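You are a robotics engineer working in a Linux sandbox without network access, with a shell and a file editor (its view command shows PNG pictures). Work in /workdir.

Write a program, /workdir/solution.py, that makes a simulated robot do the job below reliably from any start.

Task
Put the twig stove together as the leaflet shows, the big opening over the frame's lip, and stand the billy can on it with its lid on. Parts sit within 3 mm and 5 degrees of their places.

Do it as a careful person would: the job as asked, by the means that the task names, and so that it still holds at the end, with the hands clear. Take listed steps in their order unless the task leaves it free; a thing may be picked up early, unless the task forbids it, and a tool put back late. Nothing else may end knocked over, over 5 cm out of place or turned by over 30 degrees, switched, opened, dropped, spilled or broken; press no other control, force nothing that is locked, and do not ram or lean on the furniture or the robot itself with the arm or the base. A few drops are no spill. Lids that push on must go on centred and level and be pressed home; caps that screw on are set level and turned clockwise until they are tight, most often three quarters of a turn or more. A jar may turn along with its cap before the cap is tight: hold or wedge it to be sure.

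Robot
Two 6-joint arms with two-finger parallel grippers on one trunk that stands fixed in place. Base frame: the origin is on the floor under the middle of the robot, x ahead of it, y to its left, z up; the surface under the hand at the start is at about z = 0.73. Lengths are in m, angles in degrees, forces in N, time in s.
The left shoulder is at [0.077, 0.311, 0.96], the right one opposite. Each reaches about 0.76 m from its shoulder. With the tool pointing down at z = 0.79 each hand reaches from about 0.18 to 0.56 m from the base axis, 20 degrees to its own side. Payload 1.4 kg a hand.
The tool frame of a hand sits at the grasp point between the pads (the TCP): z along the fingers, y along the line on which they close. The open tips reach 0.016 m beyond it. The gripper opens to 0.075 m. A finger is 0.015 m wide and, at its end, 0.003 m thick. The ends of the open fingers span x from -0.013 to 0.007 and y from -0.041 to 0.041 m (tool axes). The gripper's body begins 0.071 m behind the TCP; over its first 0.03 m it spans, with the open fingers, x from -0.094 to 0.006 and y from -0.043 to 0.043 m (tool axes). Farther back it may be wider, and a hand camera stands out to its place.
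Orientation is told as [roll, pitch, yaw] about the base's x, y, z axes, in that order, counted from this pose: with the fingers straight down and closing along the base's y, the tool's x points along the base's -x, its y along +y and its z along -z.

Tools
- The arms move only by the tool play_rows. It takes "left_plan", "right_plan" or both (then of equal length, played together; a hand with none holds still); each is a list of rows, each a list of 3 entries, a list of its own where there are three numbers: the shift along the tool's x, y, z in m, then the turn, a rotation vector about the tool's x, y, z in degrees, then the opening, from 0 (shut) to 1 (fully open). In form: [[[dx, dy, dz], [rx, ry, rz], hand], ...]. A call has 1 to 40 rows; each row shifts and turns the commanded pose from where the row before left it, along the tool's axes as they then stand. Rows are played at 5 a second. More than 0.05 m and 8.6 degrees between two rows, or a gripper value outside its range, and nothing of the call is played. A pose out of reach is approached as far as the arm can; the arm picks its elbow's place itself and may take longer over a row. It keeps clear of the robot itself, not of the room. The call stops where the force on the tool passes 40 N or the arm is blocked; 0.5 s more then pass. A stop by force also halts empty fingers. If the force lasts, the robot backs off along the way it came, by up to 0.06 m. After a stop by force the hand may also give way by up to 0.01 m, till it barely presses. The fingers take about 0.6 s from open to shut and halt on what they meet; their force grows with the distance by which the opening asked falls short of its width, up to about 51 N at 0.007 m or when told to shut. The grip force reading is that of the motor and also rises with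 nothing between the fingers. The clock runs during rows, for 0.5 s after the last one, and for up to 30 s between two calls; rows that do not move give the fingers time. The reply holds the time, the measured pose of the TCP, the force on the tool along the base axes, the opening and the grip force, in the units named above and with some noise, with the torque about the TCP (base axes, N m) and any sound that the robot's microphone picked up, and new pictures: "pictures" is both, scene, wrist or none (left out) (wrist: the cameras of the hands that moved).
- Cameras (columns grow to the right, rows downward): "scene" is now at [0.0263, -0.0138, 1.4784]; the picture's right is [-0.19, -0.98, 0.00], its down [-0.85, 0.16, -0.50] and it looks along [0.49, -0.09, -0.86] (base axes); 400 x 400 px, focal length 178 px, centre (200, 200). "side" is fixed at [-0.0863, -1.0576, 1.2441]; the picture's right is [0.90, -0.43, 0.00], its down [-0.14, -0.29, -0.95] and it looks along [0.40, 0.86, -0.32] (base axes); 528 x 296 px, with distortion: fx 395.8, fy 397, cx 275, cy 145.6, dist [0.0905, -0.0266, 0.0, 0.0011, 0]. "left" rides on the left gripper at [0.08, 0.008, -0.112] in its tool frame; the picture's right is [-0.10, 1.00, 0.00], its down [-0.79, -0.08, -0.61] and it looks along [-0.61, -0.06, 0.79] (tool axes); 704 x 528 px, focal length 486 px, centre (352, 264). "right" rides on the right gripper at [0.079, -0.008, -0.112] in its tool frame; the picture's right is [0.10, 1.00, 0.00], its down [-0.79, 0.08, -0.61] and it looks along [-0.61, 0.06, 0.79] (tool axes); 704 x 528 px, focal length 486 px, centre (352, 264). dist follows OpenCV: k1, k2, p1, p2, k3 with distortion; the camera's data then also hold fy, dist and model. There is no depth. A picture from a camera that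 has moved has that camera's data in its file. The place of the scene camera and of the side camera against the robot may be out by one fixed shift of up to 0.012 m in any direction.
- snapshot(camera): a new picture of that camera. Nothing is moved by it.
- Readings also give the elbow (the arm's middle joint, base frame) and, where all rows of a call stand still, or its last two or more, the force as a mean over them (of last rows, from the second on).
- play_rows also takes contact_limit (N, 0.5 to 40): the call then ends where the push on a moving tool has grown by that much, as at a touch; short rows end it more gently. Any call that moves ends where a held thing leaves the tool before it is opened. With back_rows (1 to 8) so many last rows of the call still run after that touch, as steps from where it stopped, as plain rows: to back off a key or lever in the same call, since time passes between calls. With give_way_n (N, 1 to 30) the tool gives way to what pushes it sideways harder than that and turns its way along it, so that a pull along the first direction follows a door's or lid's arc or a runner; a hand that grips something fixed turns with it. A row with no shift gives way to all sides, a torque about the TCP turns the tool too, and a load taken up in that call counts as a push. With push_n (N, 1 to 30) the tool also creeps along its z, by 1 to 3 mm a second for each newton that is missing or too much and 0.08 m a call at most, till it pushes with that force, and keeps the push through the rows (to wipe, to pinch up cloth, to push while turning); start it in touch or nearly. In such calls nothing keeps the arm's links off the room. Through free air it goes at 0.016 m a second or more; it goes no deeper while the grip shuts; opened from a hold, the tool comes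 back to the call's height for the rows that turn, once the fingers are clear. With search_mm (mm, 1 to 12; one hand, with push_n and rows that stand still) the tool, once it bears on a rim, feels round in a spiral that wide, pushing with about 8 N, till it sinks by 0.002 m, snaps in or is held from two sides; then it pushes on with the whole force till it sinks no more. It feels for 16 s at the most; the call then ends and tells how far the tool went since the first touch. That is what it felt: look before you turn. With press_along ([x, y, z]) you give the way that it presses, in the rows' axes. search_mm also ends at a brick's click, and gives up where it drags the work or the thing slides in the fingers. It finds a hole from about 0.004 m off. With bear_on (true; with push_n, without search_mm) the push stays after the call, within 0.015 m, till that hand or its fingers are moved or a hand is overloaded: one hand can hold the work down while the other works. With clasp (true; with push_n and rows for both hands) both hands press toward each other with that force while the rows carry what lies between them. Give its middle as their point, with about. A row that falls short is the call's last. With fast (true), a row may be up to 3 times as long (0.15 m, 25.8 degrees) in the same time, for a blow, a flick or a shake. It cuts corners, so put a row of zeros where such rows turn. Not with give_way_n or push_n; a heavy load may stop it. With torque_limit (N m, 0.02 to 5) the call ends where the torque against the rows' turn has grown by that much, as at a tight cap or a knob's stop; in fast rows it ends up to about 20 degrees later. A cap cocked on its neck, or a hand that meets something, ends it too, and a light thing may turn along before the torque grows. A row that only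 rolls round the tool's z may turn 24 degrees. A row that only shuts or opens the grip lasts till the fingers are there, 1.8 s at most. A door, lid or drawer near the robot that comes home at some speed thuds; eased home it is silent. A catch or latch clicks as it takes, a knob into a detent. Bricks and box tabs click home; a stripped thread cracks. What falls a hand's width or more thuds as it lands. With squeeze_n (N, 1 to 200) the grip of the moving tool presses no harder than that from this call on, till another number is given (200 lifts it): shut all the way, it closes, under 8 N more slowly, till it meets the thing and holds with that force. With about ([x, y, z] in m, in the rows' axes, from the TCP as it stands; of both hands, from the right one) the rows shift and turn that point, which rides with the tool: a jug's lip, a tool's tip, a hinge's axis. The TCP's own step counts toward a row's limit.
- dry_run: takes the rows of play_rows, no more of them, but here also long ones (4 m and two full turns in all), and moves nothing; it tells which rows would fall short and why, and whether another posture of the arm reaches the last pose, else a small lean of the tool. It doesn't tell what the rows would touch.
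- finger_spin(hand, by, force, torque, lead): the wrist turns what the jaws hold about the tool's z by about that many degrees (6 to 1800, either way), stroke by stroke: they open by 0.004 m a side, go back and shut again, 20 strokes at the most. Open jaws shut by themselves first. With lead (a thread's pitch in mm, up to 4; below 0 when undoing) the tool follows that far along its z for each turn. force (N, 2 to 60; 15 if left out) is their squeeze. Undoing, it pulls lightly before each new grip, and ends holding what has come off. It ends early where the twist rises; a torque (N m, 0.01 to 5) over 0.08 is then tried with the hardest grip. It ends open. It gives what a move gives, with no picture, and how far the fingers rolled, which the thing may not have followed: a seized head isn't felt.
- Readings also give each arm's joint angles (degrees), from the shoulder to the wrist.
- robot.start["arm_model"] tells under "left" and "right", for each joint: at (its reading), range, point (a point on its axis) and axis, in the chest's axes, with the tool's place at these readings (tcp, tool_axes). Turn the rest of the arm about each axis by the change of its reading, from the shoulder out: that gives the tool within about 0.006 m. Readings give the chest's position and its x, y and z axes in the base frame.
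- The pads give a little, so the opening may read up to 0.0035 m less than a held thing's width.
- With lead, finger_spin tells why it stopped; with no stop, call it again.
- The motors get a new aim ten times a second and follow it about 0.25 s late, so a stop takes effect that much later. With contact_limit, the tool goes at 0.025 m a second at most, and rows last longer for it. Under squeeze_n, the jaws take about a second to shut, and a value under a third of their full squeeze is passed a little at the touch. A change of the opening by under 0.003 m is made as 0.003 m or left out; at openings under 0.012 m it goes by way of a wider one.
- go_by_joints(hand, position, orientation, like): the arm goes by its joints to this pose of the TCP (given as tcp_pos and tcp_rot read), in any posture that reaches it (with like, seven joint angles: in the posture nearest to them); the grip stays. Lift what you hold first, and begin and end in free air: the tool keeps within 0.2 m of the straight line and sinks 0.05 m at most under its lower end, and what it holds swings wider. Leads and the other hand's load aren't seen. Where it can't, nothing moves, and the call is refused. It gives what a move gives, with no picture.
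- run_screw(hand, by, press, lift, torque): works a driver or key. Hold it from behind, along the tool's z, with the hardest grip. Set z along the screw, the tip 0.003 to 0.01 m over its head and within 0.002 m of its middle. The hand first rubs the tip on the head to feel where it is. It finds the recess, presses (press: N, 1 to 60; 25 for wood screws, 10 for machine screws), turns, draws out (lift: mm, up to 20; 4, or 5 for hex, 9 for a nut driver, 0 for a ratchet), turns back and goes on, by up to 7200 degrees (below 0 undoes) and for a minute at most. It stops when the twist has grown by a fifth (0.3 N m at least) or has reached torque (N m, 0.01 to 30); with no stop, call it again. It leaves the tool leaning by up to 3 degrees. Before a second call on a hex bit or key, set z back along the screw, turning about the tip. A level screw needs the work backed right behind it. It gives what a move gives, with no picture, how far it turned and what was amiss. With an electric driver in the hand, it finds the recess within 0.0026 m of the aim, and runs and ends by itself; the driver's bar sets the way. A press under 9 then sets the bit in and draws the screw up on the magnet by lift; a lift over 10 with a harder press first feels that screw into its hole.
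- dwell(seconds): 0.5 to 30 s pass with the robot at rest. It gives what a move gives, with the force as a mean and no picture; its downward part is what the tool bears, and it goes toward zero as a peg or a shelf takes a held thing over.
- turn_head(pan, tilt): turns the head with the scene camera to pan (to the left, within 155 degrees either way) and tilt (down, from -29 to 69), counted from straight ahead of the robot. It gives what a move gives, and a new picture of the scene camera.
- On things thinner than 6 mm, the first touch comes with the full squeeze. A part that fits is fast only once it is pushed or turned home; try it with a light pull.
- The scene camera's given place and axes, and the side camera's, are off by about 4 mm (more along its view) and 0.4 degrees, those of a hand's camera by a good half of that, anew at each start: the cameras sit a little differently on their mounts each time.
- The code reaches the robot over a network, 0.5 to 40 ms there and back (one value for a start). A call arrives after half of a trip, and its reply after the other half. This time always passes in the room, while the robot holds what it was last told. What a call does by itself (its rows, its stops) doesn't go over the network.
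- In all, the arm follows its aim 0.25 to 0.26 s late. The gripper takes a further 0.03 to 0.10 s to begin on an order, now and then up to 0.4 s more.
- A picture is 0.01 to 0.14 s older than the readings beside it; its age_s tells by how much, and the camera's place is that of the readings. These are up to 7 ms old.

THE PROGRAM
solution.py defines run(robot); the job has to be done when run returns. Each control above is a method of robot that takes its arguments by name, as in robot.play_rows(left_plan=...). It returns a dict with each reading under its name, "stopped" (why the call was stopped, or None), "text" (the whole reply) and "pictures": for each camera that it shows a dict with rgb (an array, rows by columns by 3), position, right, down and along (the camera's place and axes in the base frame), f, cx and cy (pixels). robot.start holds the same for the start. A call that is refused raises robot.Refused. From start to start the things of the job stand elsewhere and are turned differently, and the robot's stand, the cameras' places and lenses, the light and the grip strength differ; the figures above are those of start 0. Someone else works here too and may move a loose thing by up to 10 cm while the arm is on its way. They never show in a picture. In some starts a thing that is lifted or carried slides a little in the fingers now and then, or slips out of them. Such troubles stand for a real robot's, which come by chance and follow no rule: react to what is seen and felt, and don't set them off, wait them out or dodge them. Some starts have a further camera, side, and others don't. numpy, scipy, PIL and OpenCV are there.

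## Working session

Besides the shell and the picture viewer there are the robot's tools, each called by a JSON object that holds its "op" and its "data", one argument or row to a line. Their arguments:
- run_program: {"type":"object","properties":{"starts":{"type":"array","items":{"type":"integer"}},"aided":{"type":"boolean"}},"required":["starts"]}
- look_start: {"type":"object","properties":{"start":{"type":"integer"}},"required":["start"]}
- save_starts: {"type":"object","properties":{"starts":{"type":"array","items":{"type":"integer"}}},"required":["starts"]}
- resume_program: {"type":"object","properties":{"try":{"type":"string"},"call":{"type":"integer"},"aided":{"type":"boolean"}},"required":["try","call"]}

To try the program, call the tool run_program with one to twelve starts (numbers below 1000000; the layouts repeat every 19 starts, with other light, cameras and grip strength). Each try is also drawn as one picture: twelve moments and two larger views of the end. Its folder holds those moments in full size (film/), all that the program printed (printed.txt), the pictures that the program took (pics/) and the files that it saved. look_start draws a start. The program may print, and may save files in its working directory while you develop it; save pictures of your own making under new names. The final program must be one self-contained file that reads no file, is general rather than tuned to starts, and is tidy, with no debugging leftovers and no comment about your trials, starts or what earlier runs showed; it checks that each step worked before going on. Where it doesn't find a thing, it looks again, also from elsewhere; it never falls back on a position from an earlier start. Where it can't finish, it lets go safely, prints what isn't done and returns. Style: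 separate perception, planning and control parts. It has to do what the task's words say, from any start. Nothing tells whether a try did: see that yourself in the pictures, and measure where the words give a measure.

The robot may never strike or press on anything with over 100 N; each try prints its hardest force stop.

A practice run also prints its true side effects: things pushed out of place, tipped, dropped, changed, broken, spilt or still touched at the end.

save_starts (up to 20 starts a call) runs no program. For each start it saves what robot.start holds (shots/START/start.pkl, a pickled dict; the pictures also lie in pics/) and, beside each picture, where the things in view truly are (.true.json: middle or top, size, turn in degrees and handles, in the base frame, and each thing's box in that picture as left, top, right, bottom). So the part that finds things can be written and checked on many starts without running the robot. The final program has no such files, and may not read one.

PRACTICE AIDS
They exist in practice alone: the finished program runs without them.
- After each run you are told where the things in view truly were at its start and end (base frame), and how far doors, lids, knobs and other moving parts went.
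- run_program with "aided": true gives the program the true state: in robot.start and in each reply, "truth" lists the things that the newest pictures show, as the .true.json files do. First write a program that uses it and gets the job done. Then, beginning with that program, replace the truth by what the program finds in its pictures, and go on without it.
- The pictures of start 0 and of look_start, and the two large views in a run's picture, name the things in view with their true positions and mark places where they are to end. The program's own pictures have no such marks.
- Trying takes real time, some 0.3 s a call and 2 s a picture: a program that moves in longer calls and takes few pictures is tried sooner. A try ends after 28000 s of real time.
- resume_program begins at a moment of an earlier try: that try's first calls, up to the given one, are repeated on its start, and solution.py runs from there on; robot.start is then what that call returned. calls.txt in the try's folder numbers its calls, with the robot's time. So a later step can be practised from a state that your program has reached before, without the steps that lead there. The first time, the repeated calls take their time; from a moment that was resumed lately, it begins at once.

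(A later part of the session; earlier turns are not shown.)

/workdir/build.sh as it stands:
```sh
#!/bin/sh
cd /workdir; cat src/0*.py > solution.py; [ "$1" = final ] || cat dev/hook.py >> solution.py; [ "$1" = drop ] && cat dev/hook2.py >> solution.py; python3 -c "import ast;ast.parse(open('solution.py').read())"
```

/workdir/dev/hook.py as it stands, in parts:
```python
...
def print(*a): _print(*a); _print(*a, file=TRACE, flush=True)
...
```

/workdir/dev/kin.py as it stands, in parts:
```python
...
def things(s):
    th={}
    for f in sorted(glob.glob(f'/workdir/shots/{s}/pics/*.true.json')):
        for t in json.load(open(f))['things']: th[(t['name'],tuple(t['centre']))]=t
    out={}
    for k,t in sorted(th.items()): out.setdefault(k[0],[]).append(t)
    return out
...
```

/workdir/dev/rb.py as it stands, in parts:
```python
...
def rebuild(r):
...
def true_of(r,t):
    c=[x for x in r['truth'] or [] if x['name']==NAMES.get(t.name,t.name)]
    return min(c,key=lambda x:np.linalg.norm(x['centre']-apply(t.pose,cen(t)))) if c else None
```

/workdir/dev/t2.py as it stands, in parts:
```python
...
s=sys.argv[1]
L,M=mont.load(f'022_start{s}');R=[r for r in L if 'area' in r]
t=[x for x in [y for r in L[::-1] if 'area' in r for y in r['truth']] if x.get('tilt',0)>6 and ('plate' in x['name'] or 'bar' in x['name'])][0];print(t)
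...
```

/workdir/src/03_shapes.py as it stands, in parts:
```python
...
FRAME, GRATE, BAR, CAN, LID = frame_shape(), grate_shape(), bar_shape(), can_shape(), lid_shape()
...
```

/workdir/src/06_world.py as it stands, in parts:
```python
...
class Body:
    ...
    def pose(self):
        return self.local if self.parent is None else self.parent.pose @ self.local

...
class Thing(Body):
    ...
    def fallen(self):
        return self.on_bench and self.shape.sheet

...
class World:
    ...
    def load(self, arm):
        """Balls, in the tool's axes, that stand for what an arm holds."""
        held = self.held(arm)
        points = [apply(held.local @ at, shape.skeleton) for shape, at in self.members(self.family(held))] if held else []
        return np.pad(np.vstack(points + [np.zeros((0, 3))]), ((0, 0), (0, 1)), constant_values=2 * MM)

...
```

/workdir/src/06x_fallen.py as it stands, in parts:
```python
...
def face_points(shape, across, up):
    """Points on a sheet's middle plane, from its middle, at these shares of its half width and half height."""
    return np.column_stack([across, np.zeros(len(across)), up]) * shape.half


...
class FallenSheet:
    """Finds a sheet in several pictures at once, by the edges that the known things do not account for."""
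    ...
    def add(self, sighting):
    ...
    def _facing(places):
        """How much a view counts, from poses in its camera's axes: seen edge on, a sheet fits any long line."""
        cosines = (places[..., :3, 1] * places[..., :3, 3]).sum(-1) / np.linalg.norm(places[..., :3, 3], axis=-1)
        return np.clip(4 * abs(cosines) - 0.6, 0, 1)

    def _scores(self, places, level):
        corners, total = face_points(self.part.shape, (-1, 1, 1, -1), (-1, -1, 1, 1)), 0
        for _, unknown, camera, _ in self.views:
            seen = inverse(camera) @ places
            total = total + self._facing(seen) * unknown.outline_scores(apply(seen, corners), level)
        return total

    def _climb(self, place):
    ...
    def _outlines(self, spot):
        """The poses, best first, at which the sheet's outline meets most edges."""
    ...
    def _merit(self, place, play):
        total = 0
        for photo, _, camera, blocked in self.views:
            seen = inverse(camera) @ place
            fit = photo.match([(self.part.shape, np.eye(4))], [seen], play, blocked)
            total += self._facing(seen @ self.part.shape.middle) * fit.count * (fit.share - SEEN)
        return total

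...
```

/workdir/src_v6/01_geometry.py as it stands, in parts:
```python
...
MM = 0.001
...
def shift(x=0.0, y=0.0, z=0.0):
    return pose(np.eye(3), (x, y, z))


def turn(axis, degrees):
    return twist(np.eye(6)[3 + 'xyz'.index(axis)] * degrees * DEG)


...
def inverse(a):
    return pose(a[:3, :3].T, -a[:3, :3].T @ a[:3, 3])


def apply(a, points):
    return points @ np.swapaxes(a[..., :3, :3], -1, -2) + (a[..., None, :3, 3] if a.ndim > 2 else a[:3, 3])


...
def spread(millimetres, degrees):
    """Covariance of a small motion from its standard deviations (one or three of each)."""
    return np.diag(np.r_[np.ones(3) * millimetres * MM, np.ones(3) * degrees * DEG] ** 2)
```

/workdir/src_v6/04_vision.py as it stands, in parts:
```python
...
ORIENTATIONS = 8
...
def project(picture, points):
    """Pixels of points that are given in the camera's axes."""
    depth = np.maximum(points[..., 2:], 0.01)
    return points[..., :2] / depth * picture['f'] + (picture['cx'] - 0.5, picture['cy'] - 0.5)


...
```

```bash
cd /workdir; cat dev/s.sh dev/st.py dev/fs.py dev/rs.py dev/pv.py dev/ed.py dev/rb.py; cat runs/025_start109/trace.txt | cut -c1-220 | head -90
```

```text
#!/bin/sh
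# short log
grep -E "^Setb|^Try|^Not|^Could|^The|!!|TRUE move|^ *[0-9]+  (pick|place|slide|take_up|after|hand_over|handed|nudge|SEATED|relocate|put_back|take_off|inspect|leave|find|end)|^ *[0-9]+   = err|Traceback|Error|width|found|likeliest" /workdir/runs/$1/trace.txt | cut -c1-${2:-150} | awk '/= err/{l=$0;next} {if(l)print l; l=""; print}'
"""state(run,n): a Builder as it stood at picture n"""
from rb import *
import kin
class RB: start=ST
def state(run,n):
    L,M=mont.load(run);R={r['n']:r for r in L if 'n' in r};r=R[n];B=Builder(RB);K=B.kit;W=B.world
    for a,q,e,tool,o in zip(W.arms,r['joints'],r['errors'],r['tools'],r['openings']):
        a.errors=e;a.read=q-a.error_at(q);a.correct(0);a.tool.local=inverse(a.pose)@tool;a.opening=o
    first=next(x for x in R.values() if not any(l for _,_,l in x['poses']))
    for t,(_,p,_) in zip(K.things[:6],first['poses']): t.home=p
    B.pilot.patch=Patch([apply(p,t.shape.skeleton)[:,:2] for t,(_,p,_) in zip(K.things[:6],first['poses'])]);B.planner=BenchPlanner(W,B.pilot.patch)
    P={t:p for t,(_,p,_) in zip(K.things,r['poses'])}
    for t in K.things:
        t.lost=False;t.parent,t.local=None,P[t]
    for t in K.things[1:]:
        if t in(K.rack,K.rest): continue
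        s=K.step_of(t);c=[(s.base,q) for q in s.seats]+[(t.holder,t.home)]*bool(t.holder)
        for par,q in c:
            if np.linalg.norm((P[par]@q-P[t])[:3,3])<.005:
                t.parent,t.local=par,inverse(P[par])@P[t]
                if par is s.base: B.seats[t]=q
        for a in W.arms:
            if t.parent is None and a.opening==0 and t.shape.distance(apply(inverse(P[t])@a.tool.pose,np.array([[0,0,PAD_MIDDLE]])))[0]<.004: t.parent,t.local=a.tool,inverse(a.tool.pose)@P[t]
    W.covariance*=0.01
    return B,r
"""fs.py RUN...: offline search for the fallen sheet; caches the pose in runs/RUN/fallen.pkl"""
from rb import *
for s in sys.argv[1:]:
    L,M=mont.load(s);R=[r for r in L if 'area' in r];F=None;t0=time.time()
    for r in R:
        W,arm,ph=rebuild(r);part=W.things[r['part']]
        F=F or FallenSheet(W,part,np.random.default_rng(1));F.world,F.part=W,part
        class S: pass
        S.arm,S.photo=arm,ph;F.add(S)
    for k in range(4):
        m,par,p=F.likeliest(part.pose[:2,3],[])
        if m>100: break
    print(s,k,round(m),'%.0fs'%(time.time()-t0));pickle.dump((r['n'],r['part'],p),open(f'/workdir/runs/{s}/fallen.pkl','wb'))
"""rs.py RUN...: offline rescue plans"""
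from st import *
def fallen_state(s):
    n,k,p=pickle.load(open(f'/workdir/runs/{s}/fallen.pkl','rb'));B,r=state(s,n);part=B.kit.things[k];part.parent,part.local=None,p;B.seats.pop(part,None)
    return B,part
if __name__=='__main__':
  for s in sys.argv[1:]:
    B,part=fallen_state(s);W=B.world;P=RescuePlanner(B.planner,np.random.default_rng(0));scene=W.scene()
    print(s,part.name,'tilt %.0f'%(np.arccos(abs(part.pose[2,1]))/DEG),apply(part.pose@part.shape.middle,np.zeros(3)).round(3))
    kinds=[('edge',o) for o in EDGE_GRIPS[part.shape]]+[('rim',RIM_GRIPS[part.shape])]+[('pry%d'%(25,40,55)[i//2],o) for i,o in enumerate(PRYING_GRIPS*(part.shape is not BAR))]
    for arm in W.arms:
        print('  ',arm.side,[(n,int((m>USABLE).sum()),int(m.max())) for n,o in kinds for m in [P._grip_merits(arm,part,o,scene)] if m.max()>0])
    t0=time.time();R=P.rescue(part,scene);print('   rescue %.1f'%R.merit,'%.1fs'%(time.time()-t0))
    if R.merit>0:
        arm=R.arm;part.parent,part.local=arm.tool,inverse(R.held);arm.opening=0
        step=B.open_steps()[0];hs=Step([part],part.holder,[part.home],IN_RACK if part.holder is B.kit.rack else IN_REST)
        for _ in range(3):
            scene=W.scene();m=[B.planner.moves(q._replace(parts=[part]),scene)[0].merit for q in(step,hs)]
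            print('   held by',arm.side,(inverse(part.local)[:3,3]/MM).round(),inverse(part.local)[:3,2].round(1),'merits',np.round(m))
            if max(m)>0: break
            t0=time.time();H=P.handover(arm,part,[step,hs],scene);print('     handover',H and (H.posture/DEG).round(),'%.1fs'%(time.time()-t0))
            if not H: break
            arm=W.other(arm);part.parent,part.local=arm.tool,inverse(H.grip);arm.opening=0
"""pv.py RUN:n,n ... raw pictures"""
from rb import *
ims=[]
for a in sys.argv[1:]:
    run,ns=a.split(':');L,M=mont.load(run);R={r['n']:r for r in L if 'n' in r}
    for n in ns.split(','):
        r=R[int(n)];ims.append(mont.bright(cv2.imdecode(r['pic']['rgb'],1)))
        print(n,[(t['name'],t['centre'],t['yaw'],t.get('tilt')) for t in r['truth'] or [] if ('plate' in t['name'] or 'bar' in t['name']) and t.get('tilt',0)>4])
mont.save(mont.grid(ims,2))
def sub(f,a,b):
    f='/workdir/'+f
    import glob
    f=glob.glob(f+'*')[0] if not f.endswith('.py') else f
    s=open(f).read(); assert s.count(a)==1,(f,a,s.count(a)); open(f,'w').write(s.replace(a,b))
def between(f,a,b,new):
    import glob
    f='/workdir/'+f
    f=glob.glob(f+'*')[0] if not f.endswith('.py') else f
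    s=open(f).read(); assert s.count(a)==1,(f,a,s.count(a)); i=s.index(a); j=s.index(b,i+1) if b else len(s); open(f,'w').write(s[:i]+new+s[j:])
from lib import *
SH={'frame':FRAME,'lid':LID,'billy can':CAN,'plate holder':RACK,'bar rest':REST,'grate':GRATE,'feed plate':FEED_PLATE,'vent plate':VENT_PLATE,'pot bar':BAR}
NAMES={'frame':'stove frame','grate':'fire grate','lid':'billy lid'}
CEN={'frame':(0,-18,50),'billy can':(20.5,0,34),'grate':(0,0,18.8),'lid':(0,0,15),'pot bar':(0,0,9),'plate holder':(0,0,11),'bar rest':(0,0,7.8)}
def cen(t): return np.array(CEN.get(t.name,(0,0,50)))*MM
ST=pickle.load(open('/workdir/shots/0/start.pkl','rb'))
def rebuild(r):
    pic={**r['pic'],'rgb':cv2.imdecode(r['pic']['rgb'],1)}
    arms=[Arm(h,rd(ST,h),ST['pictures'][h]) for h in(LEFT,RIGHT)];T=[]
    for nm,p,lost in r['poses']:
        t=Thing(nm,SH[nm],None);t.local=p;t.lost=lost;T.append(t)
    W=World(arms,T)
    for k,(a,q,tool) in enumerate(zip(arms,r['joints'],r['tools'])):
        a.joints=q;a.pose=forward(a.side,q).tool;a.tool.local=inverse(a.pose)@tool;a.opening=r.get('openings',[.1,.1])[k]
    arm=arms[r['side']==RIGHT];arm.opening=r['opening'];arm.mount=r['mount'];arm.lens=pic;arm.camera.local=inverse(arm.tool.pose)@r['cam']
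    return W,arm,Photo(pic,free_view(pic,arm.mount,arm.opening))
def true_of(r,t):
    c=[x for x in r['truth'] or [] if x['name']==NAMES.get(t.name,t.name)]
    return min(c,key=lambda x:np.linalg.norm(x['centre']-apply(t.pose,cen(t)))) if c else None
 476  relocate pot bar 
 483   #1 r rest*:0.68n382 d1.5,0.2 | bar:0.64n138 d4.8,6.7 | frame*:0.82n550 d0.4,0.0 | holder:0.98n237 d0.6,0.2
 483  pick left pot bar tilt28
 483   grasp left pot bar tilt28
 483    hover left tilt28 30.0 293.3
 489    #2 l rest*:0.63n227 d0.9,0.1 | bar:0.90n86 d0.0,0.0 | frame*:0.81n445 d0.3,0.0 | lid:0.76n97 d1.8,0.2 | can:0.85n156 d0.9,4.6
 491    settle 1 moves -> 0.5
 493    #3 l rest*:0.62n248 d0.6,0.1 | bar:0.65n91 d0.0,0.0 | frame*:0.82n411 d0.5,0.1 | lid:0.74n96 d1.5,0.2 | can:0.82n139 d2.1,0.7
 494    arrive True [-0.9 -0.9 -0.4]
 497    width 1.5
 501   #4 l bar:0.70n59 d0.0,0.0 | frame*:0.80n406 d2.0,0.2 | can:0.80n140 d1.0,0.2 | rest*:0.48/0.49n131 (-22.3) | rest:0.71n62 d1.9,0.1
 501  place left pot bar  at[  0.  24. 104.]
 501   hover left tilt28 26.0 0.0
 522   #5 l frame*:0.81n581 d1.8,0.1 | frame:0.92n132 d1.2,0.1 | bar:0.85n59 d0.0,0.0 | lid:0.74n208 d1.1,0.1 | can:0.76n188 d1.9,5.1
 524   #6 r frame*:0.72n1437 d1.1,0.1 | frame:0.75n402 d0.5,0.1 | bar:0.75n154 d1.8,0.5 | can:0.81n66 d2.6,0.1 | holder:0.99n87 d0.6,0.1 | rest*:0.64n51 d0.5,0.0
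 524   = err [-2.5  0.6 48.6] [-0.6  0.5  0.2] TRUE [-1.7  1.  48. ] yaw 0 tilt 1 
 524   align left pot bar frame at[  0.  24. 104.] 14.0
 529    settle 2 moves -> 0.9
 531    #7 l frame*:0.83n854 d1.4,0.2 | frame:0.93n162 d0.6,0.1 | bar:0.94n59 d0.0,0.0 | lid:0.76n210 d1.1,0.1 | can:0.86n114 d0.4,0.0
 534    #8 r frame*:0.73n1354 d0.1,0.0 | frame:0.76n462 d0.2,0.0 | bar:0.75n154 d0.2,0.1 | can:0.84n67 d0.1,0.0 | holder:0.98n87 d0.2,0.0 | rest*:0.66n53 d0.4,0.0
 534    = err [ 0.   0.5 25.8] [-0.  -0.2 -0.2] TRUE [ 0.3  0.5 25. ] yaw 0 tilt 1 
 537    settle 1 moves -> 0.4
 543   sink from [-0.1  0.4 17.6] to 6: 0.7,0.6,10.6/-2.0 0.3,0.0,6.6/-1.1 -1.4,-1.1,7.1/1.3 1.3,0.7,-0.1/-3.4
 543   seat left pot bar  at[  0.  24. 104.]
 543    sink from [ 1.3  0.7 -0.1] to 3:
 545    settle 1 moves -> 0.7
 546    #9 l frame*:0.76n839 d0.3,0.0 | frame:0.90n163 d0.2,0.1 | bar:0.87n57 d0.0,0.0 | lid:0.74n212 d0.3,0.0 | can:0.69n49 d0.2,0.0
 549    #10 r frame*:0.74n1275 d0.2,0.0 | frame:0.77n424 d0.2,0.0 | bar:0.85n149 d0.4,0.2 | can:0.83n68 d0.1,0.0 | holder:0.94n90 d0.2,0.0 | rest*:0.56/0.47n55 d0.2,0.0
 549    = err [-0.1  0.   3.4] [ 0.   0.  -0.2] TRUE [0.3 0.5 3. ] yaw 0 tilt 1 
 554   bed True [-0.1 -0.   0.8]
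 555   #11 l frame*:0.79n830 d0.5,0.1 | frame:0.85n164 d0.2,0.0 | bar:0.93n115 d0.0,0.0 | lid:0.74n207 d0.1,0.0 | can:0.81n91 d0.2,0.1
 558   #12 r frame*:0.74n1449 d0.3,0.0 | frame:0.78n421 d0.3,0.0 | bar:0.86n157 d0.3,1.0 | can:0.83n69 d0.1,0.0 | holder:0.96n90 d0.1,0.0 | rest*:0.60/0.65n54 d0.3,0.0
 558   = err [-0.2 -0.1  0.7] [-0.9 -0.1 -0.1] TRUE [0.3 0.5 0. ] yaw 0 tilt 0 
 558  pick right pot bar tilt43
 558   grasp right pot bar tilt43
 558    hover right tilt42 30.0 293.3
 565    #13 r rest*:0.50/0.52n138 d2.1,0.3 | bar:0.44n72 (-14.1) | frame*:0.75n194 d0.6,0.1 | holder:0.92n76 d0.3,0.0
Setback: the pot bar is not where it was.
 565  relocate pot bar 
 569   #14 r rest*:0.47/0.55n234 (-35.2) | rest:0.78n104 d4.1,0.5 | bar:0.74n139 d7.4,7.1 | frame*:0.76n461 d0.4,0.1 | holder:0.94n91 d1.5,0.2
 578  slide frame by left/feed plate m12 d[  0. -70.] r-0
 587   grasp left feed plate tilt20
 587    hover left tilt20 30.0 320.0
 591    #15 l frame*:0.73n1244 d2.1,0.3 | plate:0.74n148 d0.0,0.0 | lid:0.74n158 d1.6,0.2 | can:0.88n139 d0.3,0.1 | rest*:0.41/0.43n40 (-0.0)
 593    settle 1 moves -> 1.1
 595    #16 l frame*:0.71n1128 d0.2,0.0 | plate:0.72n133 d0.0,0.0 | lid:0.73n127 d0.7,0.1 | can:0.85n85 d0.5,0.1 | rest*:0.50/0.45n83 d0.2,0.0
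 597    arrive True [ 0.3 -0.6 -0.4]
 599    width 1.9
 607   TRUE move of stove frame [  1. -41.   0.] -72.0
 607   dragged [-32.    6.7   1.1] [-0.3  3.9  2.7]
 613  relocate frame 
 619   #17 r frame*:0.80n1138 d3.9,1.0 | frame:0.85n451 d0.3,0.1 | can:0.97n107 d1.6,1.6 | holder:0.85n33 d0.0,0.0 | rest*:0.67n227 d11.2,0.6
 619  pick left pot bar tilt43
 619   grasp left pot bar tilt43
 619    hover left tilt46 30.0 293.3
 625    #18 l rest*:0.57/0.56n150 d6.3,0.7 | bar:0.38n73 (-19.3) | frame*:0.73n366 d2.3,0.1 | lid:0.86n109 d3.7,0.3
Setback: the pot bar is not where it was.
 625  relocate pot bar 
 630   #19 r rest*:0.46/0.58n275 (-43.2) | rest:0.80n155 d6.5,0.5 | bar:0.72n120 d11.2,12.8 | frame*:0.80n591 d8.5,0.9 | holder:0.97n132 d1.1,0.1
 635  slide frame by right/feed plate m13 d[ 14. -14.] r0
 641   grasp right feed plate tilt8
 641    hover right tilt8 30.0 320.0
 645    #20 r frame*:0.69n1783 d2.3,0.3 | plate:0.66n197 d0.0,0.0 | lid:0.76n117 d1.0,0.2 | can:0.90n92 d4.3,1.9 | rest*:0.38/0.50n64 (-0.0)
 646    settle 1 moves -> 1.2
 648    #21 r frame*:0.70n1717 d4.7,0.6 | plate:0.70n192 d0.0,0.0 | lid:0.72n96 d4.2,0.7 | can:0.95n60 d2.6,0.4 | rest*:0.51/0.65n33 d0.0,0.0
 649    settle 1 moves -> 1.1
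 650    arrive True [ 0.8  0.5 -1.8]
 652    width 1.9
 661   TRUE move of stove frame [ 1. -4.  0.] -68.0
 666   TRUE move of stove frame [18. -8.  0.] -71.0
 666   dragged [ 3.8  2.2 -1.5] [-2.2  0.9 -0.1]
 671  relocate frame 
 675   #22 r frame*:0.75n1897 d2.5,0.6 | frame:0.81n365 d1.1,0.5 | can:0.90n131 d5.9,0.5 | holder:0.96n162 d2.4,0.2
 675  pick left pot bar tilt36
 675   grasp left pot bar tilt36
 675    hover left tilt45 30.0 293.3
 679    #23 l rest*:0.62n156 d1.7,0.2 | bar:0.46n78 (-11.2) | frame*:0.80n246 d0.9,0.1 | lid:0.86n71 d1.7,0.1
Setback: the pot bar is not where it was.
 679  relocate pot bar 
 685   #24 r rest*:0.62/0.60n267 d4.1,0.5 | bar:0.75n139 d4.5,3.1 | frame*:0.75n555 d2.2,0.2 | holder:0.83n77 d3.4,0.3
 685  pick left pot bar tilt36
 685   grasp left pot bar tilt36
 685    hover left tilt43 30.0 293.3
 690    #25 l rest*:0.64n152 d0.6,0.0 | bar:0.71n70 d0.0,0.0 | frame*:0.77n255 d0.7,0.1 | lid:0.87n103 d0.6,0.0
 691    settle 1 moves -> 1.4
 693    #26 l rest*:0.66n161 d0.6,0.1 | bar:0.85n57 d0.0,0.0 | frame*:0.83n223 d0.1,0.0 | lid:0.91n123 d0.2,0.0
 694    settle 1 moves -> 1.3
 695    arrive True [ 0.4 -1.2 -0.3]
 696    TRUE move of bar rest [-6. -1.  0.] -87.0
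 696    width 0.0
```

```bash
cd /workdir; for r in runs/0{09,10,16,19,20,21,23}_*; do f=$r/trace.txt; [ -f $f ] || f=$r/printed.txt; if grep -q "left the tool\|slipped out" $f; then echo "== $r"; grep -E "  (pick|place|slide) |left the tool|slipped out" $f | grep -v TEXT | grep -v '!!' | grep -B1 -E "left the tool|slipped" | cut -c1-110; fi; done
```

```text
== runs/016_start0
1971  place left billy can  at[  0.   0. 128.]
Trying again: the left arm was stopped (stopped in row 5 (left hand): the held thing left the tool; the comman
--
2971  pick left lid tilt28
Could not tidy up: the left arm was stopped (stopped in row 24 (left hand): the held thing left the tool; the 
== runs/016_start1
2577  pick right lid tilt36
Trying again: the right arm was stopped (stopped in row 25 (right hand): the held thing left the tool; the com
== runs/019_start1
1102  pick right lid tilt36
Trying again: the right arm was stopped (stopped in row 6 (right hand): the held thing left the tool; the comm
--
1148  place right lid  at[ 0.  0. 61.]
Trying again: the right arm was stopped (stopped in row 8 (right hand): the held thing left the tool; the comm
== runs/020_start5
1242  pick right lid tilt36
Trying again: the right arm was stopped (stopped in row 6 (right hand): the held thing left the tool; the comm
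== runs/021_start10
 214  pick right grate tilt36
Setback: the right arm was stopped (stopped in row 6 (right hand): the held thing left the tool; the commanded
--
 632  place left vent plate  at[ 0. 52. 12.]
Setback: the left arm was stopped (stopped in row 5 (left hand): the held thing left the tool; the commanded p
== runs/021_start13
 713  place right pot bar  at[  0.  24. 104.]
Setback: the right arm was stopped (stopped in row 5 (right hand): the held thing left the tool; the commanded
== runs/021_start17
1025  place right billy can  at[  0.   0. 128.]
Setback: the right arm was stopped (stopped in row 5 (right hand): the held thing left the tool; the commanded
--
1076  place right billy can  at[  0.   0. 128.]
Setback: the right arm was stopped (stopped in row 6 (right hand): the held thing left the tool; the commanded
== runs/023_start13
1367  place right lid  at[ 0.  0. 61.]
Setback: the right arm was stopped (stopped in row 8 (right hand): the held thing left the tool; the commanded
== runs/023_start43
1001  pick left pot bar tilt36
Setback: the left arm was stopped (stopped in row 6 (left hand): the held thing left the tool; the commanded p
1043  pick left pot bar tilt36
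Setback: the left arm was stopped (stopped in row 6 (left hand): the held thing left the tool; the commanded p
== runs/023_start44
 849  pick right pot bar tilt36
Setback: the right arm was stopped (stopped in row 7 (right hand): the held thing left the tool; the commanded
--
1011  place right pot bar  at[  0. -24. 104.]
Setback: the right arm was stopped (stopped in row 6 (right hand): the held thing left the tool; the commanded
== runs/023_start47
1337  place right lid  at[ 0.  0. 61.]
Setback: the right arm was stopped (stopped in row 20 (right hand): the held thing left the tool; the commande
```

```bash
cd /workdir; sed -n 90,200p runs/025_start109/trace.txt | cut -c1-220; cd dev; OMP_NUM_THREADS=1 PYTHONPATH=. python3 pv.py 025_start109:34,35,36,37
```

```text
 696    width 0.0
Setback: the fingers did not get round the pot bar.
 699  relocate pot bar 
 703   #27 l rest*:0.52/0.63n223 d10.8,0.8 | bar:0.75n139 d1.5,6.0 | frame*:0.71n275 d4.0,0.5
 703  pick right pot bar tilt20
 703   grasp right pot bar tilt20
 703    hover right tilt25 30.0 293.3
 712    #28 r rest*:0.46/0.53n140 (-20.2) | rest:0.52/0.81n83 d14.4,0.9 | bar:0.65n91 d0.0,0.0 | frame*:0.81n63 d4.2,0.6 | holder:0.86n65 d2.3,0.4
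 714    settle 2 moves -> 0.8
 715    #29 r rest*:0.54/0.54n207 d0.9,0.1 | bar:0.48n98 d0.0,0.0 | frame*:0.77n47 d0.8,0.1
 717    settle 3 moves -> 0.7
 719    arrive True [-0.5  0.2 -0.2]
 720    TRUE move of bar rest [-8. -2.  0.] -84.0
 720    width 0.0
Setback: the fingers did not get round the pot bar.
 722  relocate pot bar 
 727   #30 l rest*:0.46/0.54n282 (-44.8) | rest:0.60/0.72n161 d9.3,3.3 | bar:0.69n144 d10.0,6.7 | frame*:0.71n443 d4.7,0.5 | can:0.88n113 d1.4,0.3 | holder:0.91n91 d3.3,0.5
 728  pick left pot bar tilt28
 728   grasp left pot bar tilt28
 728    hover left tilt39 30.0 293.3
 735    #31 l rest*:0.49/0.48n153 d0.9,0.1 | bar:0.15n94 (-0.0) | frame*:0.84n232 d0.7,0.1
 738    settle 4 moves -> 1.3
 740    #32 l rest*:0.54/0.51n147 d0.4,0.1 | bar:0.34n61 (-0.0) | frame*:0.90n205 d0.6,0.1
 741    settle 1 moves -> 0.3
 742    settle 1 moves -> 1.5
 742    arrive True [-1.4  0.8 -0.8]
 743    width 0.0
Setback: the fingers did not get round the pot bar.
 745  relocate pot bar 
 752   #33 l rest*:0.46/0.56n237 (-39.6) | rest:0.73n99 d3.9,0.4 | bar:0.46/0.53n139 (-22.6) | frame*:0.82n1135 d0.7,0.1 | lid:0.58/0.58n76 d3.0,0.3 | can:0.84n122 d1.0,0.2
 752   find_fallen pot bar
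 760    #34 l frame*:0.80n668 d2.2,0.2 | lid:0.80n71 d1.7,0.1 | can:0.86n218 d3.4,0.6 | holder:0.88n136 d2.9,0.2 | rest:0.73n165 d0.7,0.1
 765    #35 l frame*:0.82n760 d2.8,0.2 | can:0.92n236 d1.6,0.1 | holder:0.89n169 d1.5,0.2 | rest:0.69n165 d0.3,0.0
 770    #36 l frame*:0.86n778 d2.9,0.3 | lid:0.61/0.66n76 d0.6,0.1 | can:0.89n196 d1.6,0.1 | holder:0.98n93 d0.9,0.1 | rest:0.79n134 d0.5,0.0
 775    #37 l frame*:0.80n766 d1.7,0.2 | lid:0.82n212 d2.0,0.2 | holder:0.94n56 d0.5,0.1 | rest:0.79n139 d0.6,0.1
 789    likeliest 101
 789    found at[387.  61. 733.] slope 8  [([0.528, -0.046, 0.843], 0), ([0.346, 0.023, 0.747], 90)]
 789  take_up pot bar left m13 grip [-39.5  14.8  12. ] [ 0.2 -1.  -0. ] tool z [-0.1 -0.1 -1. ] open 40
 789   hover left tilt10 30.0 533.3
 800   #38 l bar:0.53/0.53n171 d2.6,2.8 | frame*:0.74n200 d1.7,0.2 | holder:1.00n35 d1.0,0.2 | rest:0.75n72 d1.1,0.1
 805   settle 6 moves -> 3.2
 806   #39 l bar:0.33/0.33n165 (-37.3) | frame*:0.67n102 d0.9,0.1 | rest:0.83n65 d0.7,0.1
 806  after take_up: width 39.9 [([0.528, -0.046, 0.843], 0), ([0.346, 0.023, 0.747], 90)]
Setback: the pot bar is not where it was.
 806  relocate pot bar 
 810   #40 l bar:0.53/0.53n171 d2.8,13.5 | frame*:0.77n378 d3.3,0.3 | rest:0.70n56 d1.5,0.3
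Setback: no hand can take up what has fallen.
Setback: no hand can take up what has fallen.
Setback: no hand can take up what has fallen.
Setback: no hand can take up what has fallen.
Setback: no hand can take up what has fallen.
Setback: no hand can take up what has fallen.
Setback: no hand can take up what has fallen.
 810  leave
Not done; not in place: pot bar, billy can, lid.
 814  endTraceback (most recent call last):
  File "/workdir/dev/pv.py", line 2, in <module>
    from rb import *
  File "/workdir/dev/rb.py", line 1, in <module>
    from lib import *
  File "/workdir/dev/lib.py", line 3, in <module>
    import mont
  File "/workdir/dev/mont.py", line 1, in <module>
    import pickle,sys,cv2,numpy as np
ModuleNotFoundError: No module named 'cv2'
```

View /workdir/v/a.png

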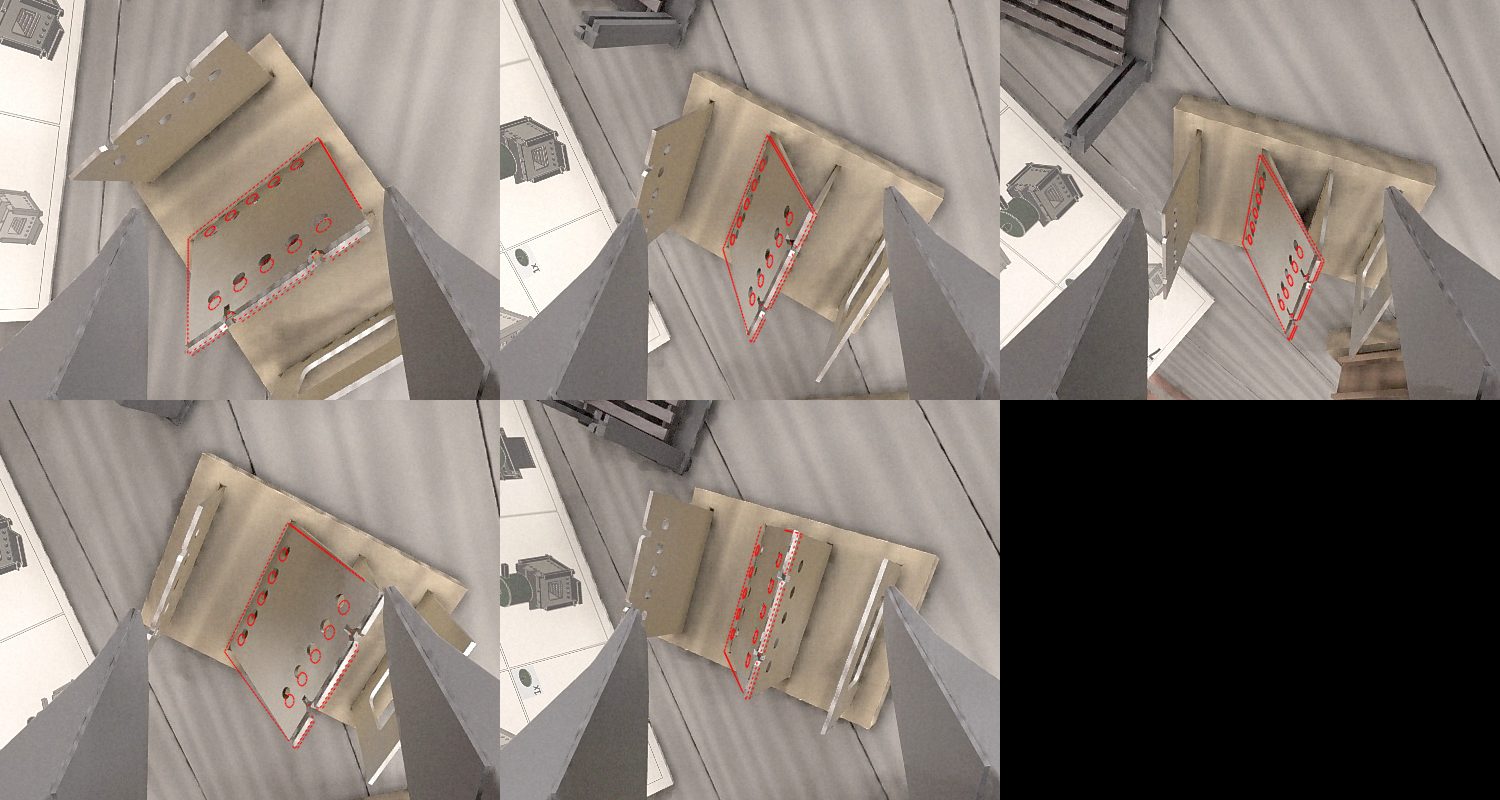

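```bash
echo $PYTHONPATH; cd /workdir; ./build.sh; cd dev; OMP_NUM_THREADS=1 python3 pv.py 025_start109:34,35,36,37; cat lib.py mont.py
```

```text
34 [('pot bar', [0.346, 0.023, 0.747], -84.0, 90)]
35 [('pot bar', [0.346, 0.023, 0.747], -84.0, 90)]
36 [('pot bar', [0.346, 0.023, 0.747], -84.0, 90)]
37 [('pot bar', [0.346, 0.023, 0.747], -84.0, 90)]
import glob,sys,time,pickle
sys.path.insert(0,'/workdir/dev')
import mont
for _f in sorted(glob.glob('/workdir/src/0*.py')): exec(compile(open(_f).read(),_f,'exec'))
np.set_printoptions(suppress=True,precision=3,linewidth=170)
def rd(r,h): return pose(Rotation.from_euler('xyz',r[h+'_tcp_rot'],degrees=True).as_matrix(),r[h+'_tcp_pos'])@TOOL_DOWN
def overlay(pic,free,items,s=2,blocked=lambda p:np.zeros(len(p),bool)):
    im=cv2.resize(mont.bright(pic['rgb']),None,fx=s,fy=s,interpolation=cv2.INTER_CUBIC)
    for place,members in items:
        e=visible_edges(pic,free,place,members,blocked)
        for u,k in zip(e.pixels,e.normals):
            t=np.array([-k[1],k[0]]);a=((u+t+.5)*s-.5)*16;b=((u-t+.5)*s-.5)*16
            cv2.line(im,tuple(map(int,a)),tuple(map(int,b)),(255,0,0),1,cv2.LINE_AA,4)
    return im
OFF={'stove frame':(0,-.018),'billy can':(.0205,0),'feed plate':(0,-.0769)}
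def truth_pose(t): 
    return on_bench(*t['centre'][:2],t['yaw'])@shift(*(-np.array(OFF.get(t['name'],(0,0)))))
I4=np.eye(4)
GROUP={'stove frame':[(FRAME,I4)],'fire grate':[(GRATE,I4)],'billy can':[(CAN,I4)],'billy lid':[(LID,I4)],
 'plate holder':[(RACK,I4)]+[(VENT_PLATE if k else FEED_PLATE,RACK_SLOTS[k]) for k in range(4)],'bar rest':[(REST,I4)]+[(BAR,s) for s in REST_SLOTS]}
import pickle,sys,cv2,numpy as np
def load(run): return pickle.load(open(f'/workdir/runs/{run}/log.pkl','rb'))
def grid(ims,n):
    h=max(i.shape[0] for i in ims);w=max(i.shape[1] for i in ims)
    ims=[cv2.copyMakeBorder(i,0,h-i.shape[0],0,w-i.shape[1],0) for i in ims]
    while len(ims)%n: ims.append(np.zeros_like(ims[0]))
    return np.vstack([np.hstack(ims[i:i+n]) for i in range(0,len(ims),n)])
def bright(im,g=0.65): return (255*(im/255.)**g).astype(np.uint8)
def pics(L,key=''):
    out=[]
    for tag,r in L:
        if tag.startswith(key):
            for c,p in r['pictures'].items(): out.append((tag,c,p,r))
    return out
def save(im,f='a'): cv2.imwrite(f'/workdir/v/{f}.png',np.ascontiguousarray(im[...,::-1]))
```

View /workdir/v/a.png

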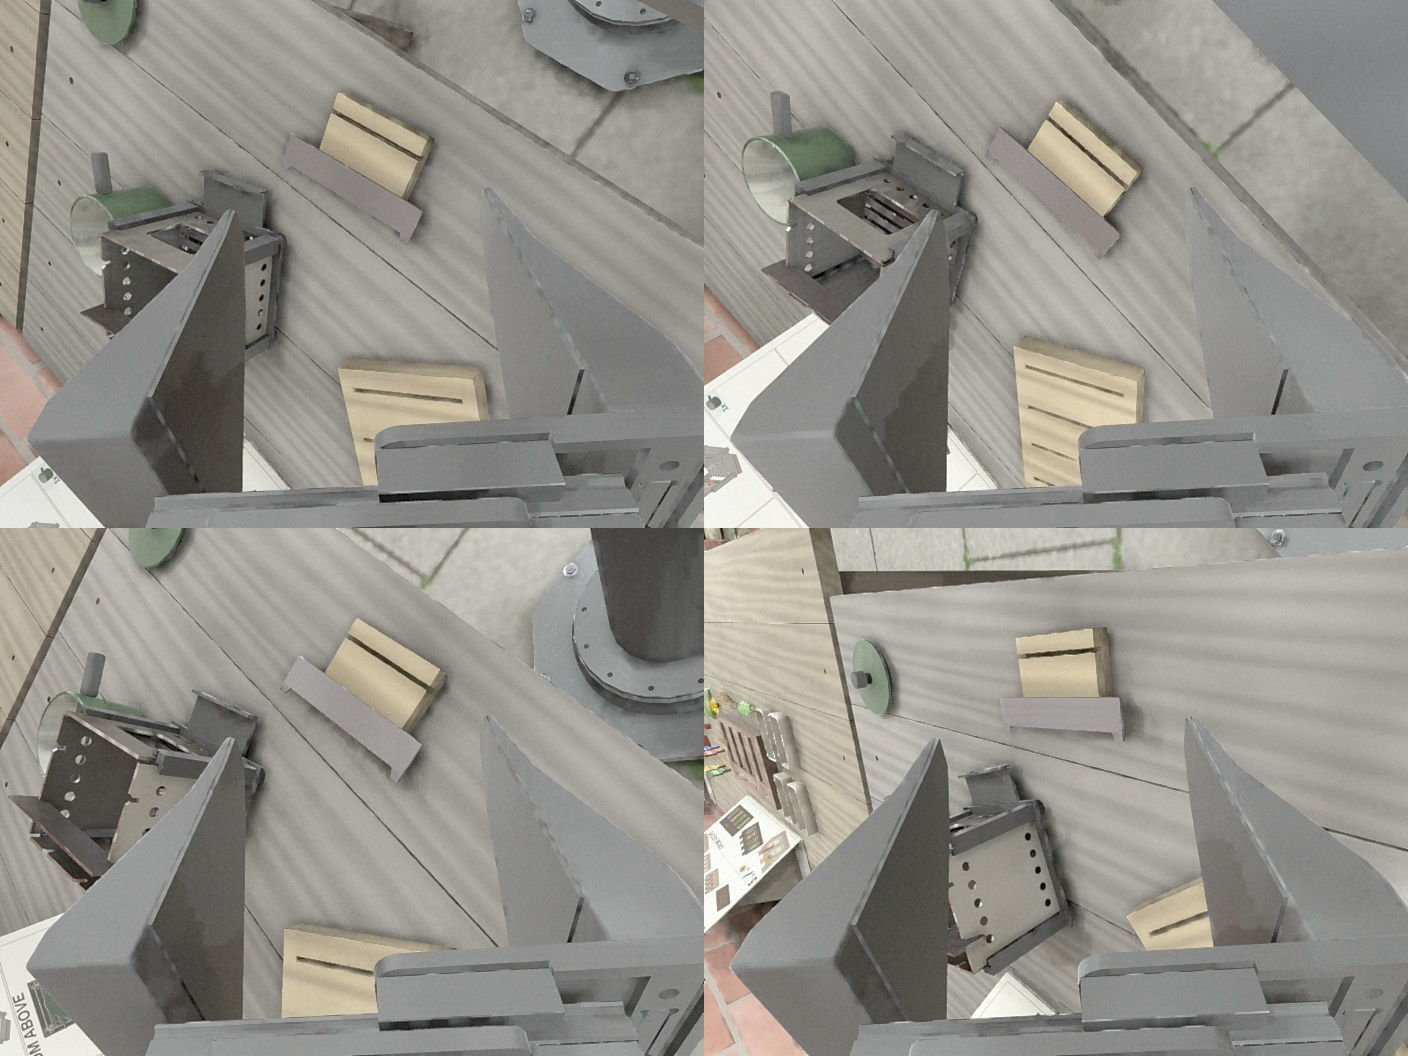

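```bash
cd /workdir/dev; cat > g1.py <<'E'
from rb import *
L,M=mont.load('025_start109');R=[r for r in L if r.get('n') in (34,35,36,37)];F=None
for r in R:
    W,arm,ph=rebuild(r);part=[t for t in W.things if t.name=='pot bar' and t.lost][0]
    F=F or FallenSheet(W,part,np.random.default_rng(1));F.world,F.part=W,part
    class S: pass
    S.arm,S.photo=arm,ph;F.add(S)
print(part.pose[:3,3], [t.pose[:3,3] for t in W.things if t.name=='bar rest'], true_of(r,W.things[4])['centre'])
t0=time.time()
out=F._outlines(part.pose[:2,3]);print(time.time()-t0)
for p in out[:10]: print(p[:3,3],p[:3,0],p[:3,1],F._scores(p[None],0),[round(F._merit(p@turn('y',a)@inverse(BAR.middle),spread(1,1))) for a in (0,180)])
p=shift(.346,.023,.747)@turn('z',-84)@turn('x',90)
print('true',[F._scores(p[None],l) for l in range(4)])
s,p=F._climb(p);print(s,p[:3,3],p[:3,0],p[:3,1],[F._scores(p[None],l) for l in range(4)],[round(F._merit(p@turn('y',a)@inverse(BAR.middle),spread(1,1))) for a in (0,180)])
E
OMP_NUM_THREADS=1 python3 g1.py
```

```text
[0.335 0.019 0.73 ] [array([0.31 , 0.023, 0.731])] [0.32, 0.025, 0.738]
11.287867546081543
[0.332 0.021 0.75 ] [ 0.111 -0.994 -0.01 ] [ 0.065 -0.003  0.998] [0.768] [253, 219]
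[0.388 0.058 0.73 ] [-0.022  0.998  0.056] [ 0.044 -0.055  0.998] [0.765] [47, 44]
[0.388 0.054 0.73 ] [-0.009 -1.    -0.003] [ 0.065 -0.004  0.998] [0.764] [63, 83]
[0.363 0.024 0.741] [-0.004 -1.     0.003] [0.444 0.001 0.896] [0.763] [8, 24]
[0.364 0.024 0.739] [-0.044 -0.998  0.049] [0.455 0.023 0.89 ] [0.758] [1, 12]
[0.389 0.059 0.728] [ 0.04  -0.995 -0.09 ] [ 0.097 -0.085  0.992] [0.757] [90, 52]
[0.366 0.019 0.736] [-0.026 -0.999  0.034] [0.394 0.021 0.919] [0.756] [22, 34]
[0.388 0.048 0.731] [ 0.018  1.    -0.007] [0.18  0.004 0.984] [0.755] [96, 108]
[0.362 0.013 0.742] [ 0.018 -0.999 -0.038] [ 0.418 -0.027  0.908] [0.754] [11, 37]
[0.364 0.02  0.74 ] [ 0.029 -0.998 -0.047] [ 0.407 -0.031  0.913] [0.751] [23, 32]
true [array([0.15]), array([0.165]), array([0.16]), array([0.218])]
0.7156862510961297 [0.332 0.02  0.752] [ 0.089 -0.993  0.082] [-0.225  0.06   0.973] [array([0.716]), array([0.696]), array([0.567]), array([0.351])] [166, 133]
```

```bash
cd /workdir/dev; cat > g2.py <<'E'
from rb import *
def case(s,ns=None):
    L,M=mont.load(s);R=[r for r in L if ('area' in r if ns is None else r.get('n') in ns)][:4];F=None
    for r in R:
        W,arm,ph=rebuild(r);part=W.things[r['part']] if ns is None else [t for t in W.things if t.name=='pot bar' and t.lost][0]
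        F=F or FallenSheet(W,part,np.random.default_rng(1));F.world,F.part=W,part
        class S: pass
        S.arm,S.photo=arm,ph;F.add(S)
    true=(pickle.load(open(f'/workdir/runs/{s}/fallen.pkl','rb'))[2]@part.shape.middle)[:3,3] if ns is None else np.array([.332,.021,.749])
    return F,part,true
def sides(self, corners, level):
        maps, pixels = self.levels[level], project(self.picture, corners).astype(np.float32)
        sides = np.roll(pixels, -1, 1) - pixels
        bins = np.round(np.arctan2(sides[..., 0], -sides[..., 1]) / np.pi * ORIENTATIONS).astype(int) % ORIENTATIONS
        points = pixels[:, :, None] + sides[:, :, None] * np.linspace(0.07, 0.93, 8, dtype=np.float32)[:, None]
        cells = np.clip(points / 2 ** level + 1.5, 0, np.array(maps.shape[:0:-1], np.float32) - 1).astype(np.int32)
        return maps[bins[..., None], cells[..., 1], cells[..., 0]].mean(2)
V=[0]
def sc(self, places, level):
        corners, total = face_points(self.part.shape, (-1, 1, 1, -1), (-1, -1, 1, 1)), 0
        w=np.sqrt(np.linalg.norm(np.roll(corners,-1,0)-corners,axis=1))
        for _, unknown, camera, _ in self.views:
            seen = inverse(camera) @ places
            total = total + self._facing(seen)[:,None] * sides(unknown,apply(seen, corners), level)
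        total=total/len(self.views)
        if V[0]==0: return total@w
        if V[0]==1: return np.sqrt(np.maximum(total+.01,0))@w
        if V[0]==2: return np.log(np.maximum(total,0)+.04)@w
FallenSheet._scores=sc
if __name__=='__main__':
  for a in sys.argv[1:]:
    s=a if '_' in a else '022_start'+a
    F,part,true=case(s,(34,35,36,37) if '025' in s else None);out=[]
    for v in range(3):
        V[0]=v;rk=[]
        for seed in range(3):
            F.random=np.random.default_rng(seed);o=[]
            for p in F._outlines(part.pose[:2,3]):
                if all(np.linalg.norm((p-q)[:3,3])>6*MM for q in o): o.append(p)
            d=[np.linalg.norm(p[:3,3]-true)<6*MM for p in o];rk.append(d.index(True) if any(d) else -1)
        out.append(rk)
    print(s,part.name,out,flush=True)
E
ls ../runs/022*/fallen.pkl; export OMP_NUM_THREADS=1; (timeout 560 python3 g2.py 025_start109 109 111 110 100 > o1.txt 2>&1 &  timeout 560 python3 g2.py 101 102 103 104 105 > o2.txt 2>&1; wait); cat o1.txt o2.txt
```

```text
../runs/022_start100/fallen.pkl
../runs/022_start101/fallen.pkl
../runs/022_start102/fallen.pkl
../runs/022_start103/fallen.pkl
../runs/022_start104/fallen.pkl
../runs/022_start105/fallen.pkl
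../runs/022_start106/fallen.pkl
../runs/022_start107/fallen.pkl
../runs/022_start109/fallen.pkl
../runs/022_start111/fallen.pkl
025_start109 pot bar [[10, 0, 0], [5, 2, -1], [0, 0, 1]]
022_start109 pot bar [[0, 0, 0], [0, 0, 0], [0, 0, 0]]
022_start111 pot bar [[0, 0, 0], [0, 0, 0], [0, 0, 0]]
Traceback (most recent call last):
  File "/workdir/dev/g2.py", line 33, in <module>
    F,part,true=case(s,(34,35,36,37) if '025' in s else None);out=[]
                ~~~~^^^^^^^^^^^^^^^^^^^^^^^^^^^^^^^^^^^^^^^^^
  File "/workdir/dev/g2.py", line 9, in case
    true=(pickle.load(open(f'/workdir/runs/{s}/fallen.pkl','rb'))[2]@part.shape.middle)[:3,3] if ns is None else np.array([.332,.021,.749])
                      ~~~~^^^^^^^^^^^^^^^^^^^^^^^^^^^^^^^^^^^^^^
FileNotFoundError: [Errno 2] No such file or directory: '/workdir/runs/022_start110/fallen.pkl'
022_start101 vent plate [[0, 0, 0], [0, 0, 0], [0, 0, 0]]
022_start102 vent plate [[0, 0, 0], [0, 0, 0], [0, 0, 0]]
022_start103 vent plate [[0, 0, 0], [0, 0, 0], [0, 0, 0]]
022_start104 vent plate [[0, 0, 0], [0, 0, 0], [0, 0, 0]]
022_start105 vent plate [[0, 0, 0], [0, 0, 0], [0, 0, 0]]
```

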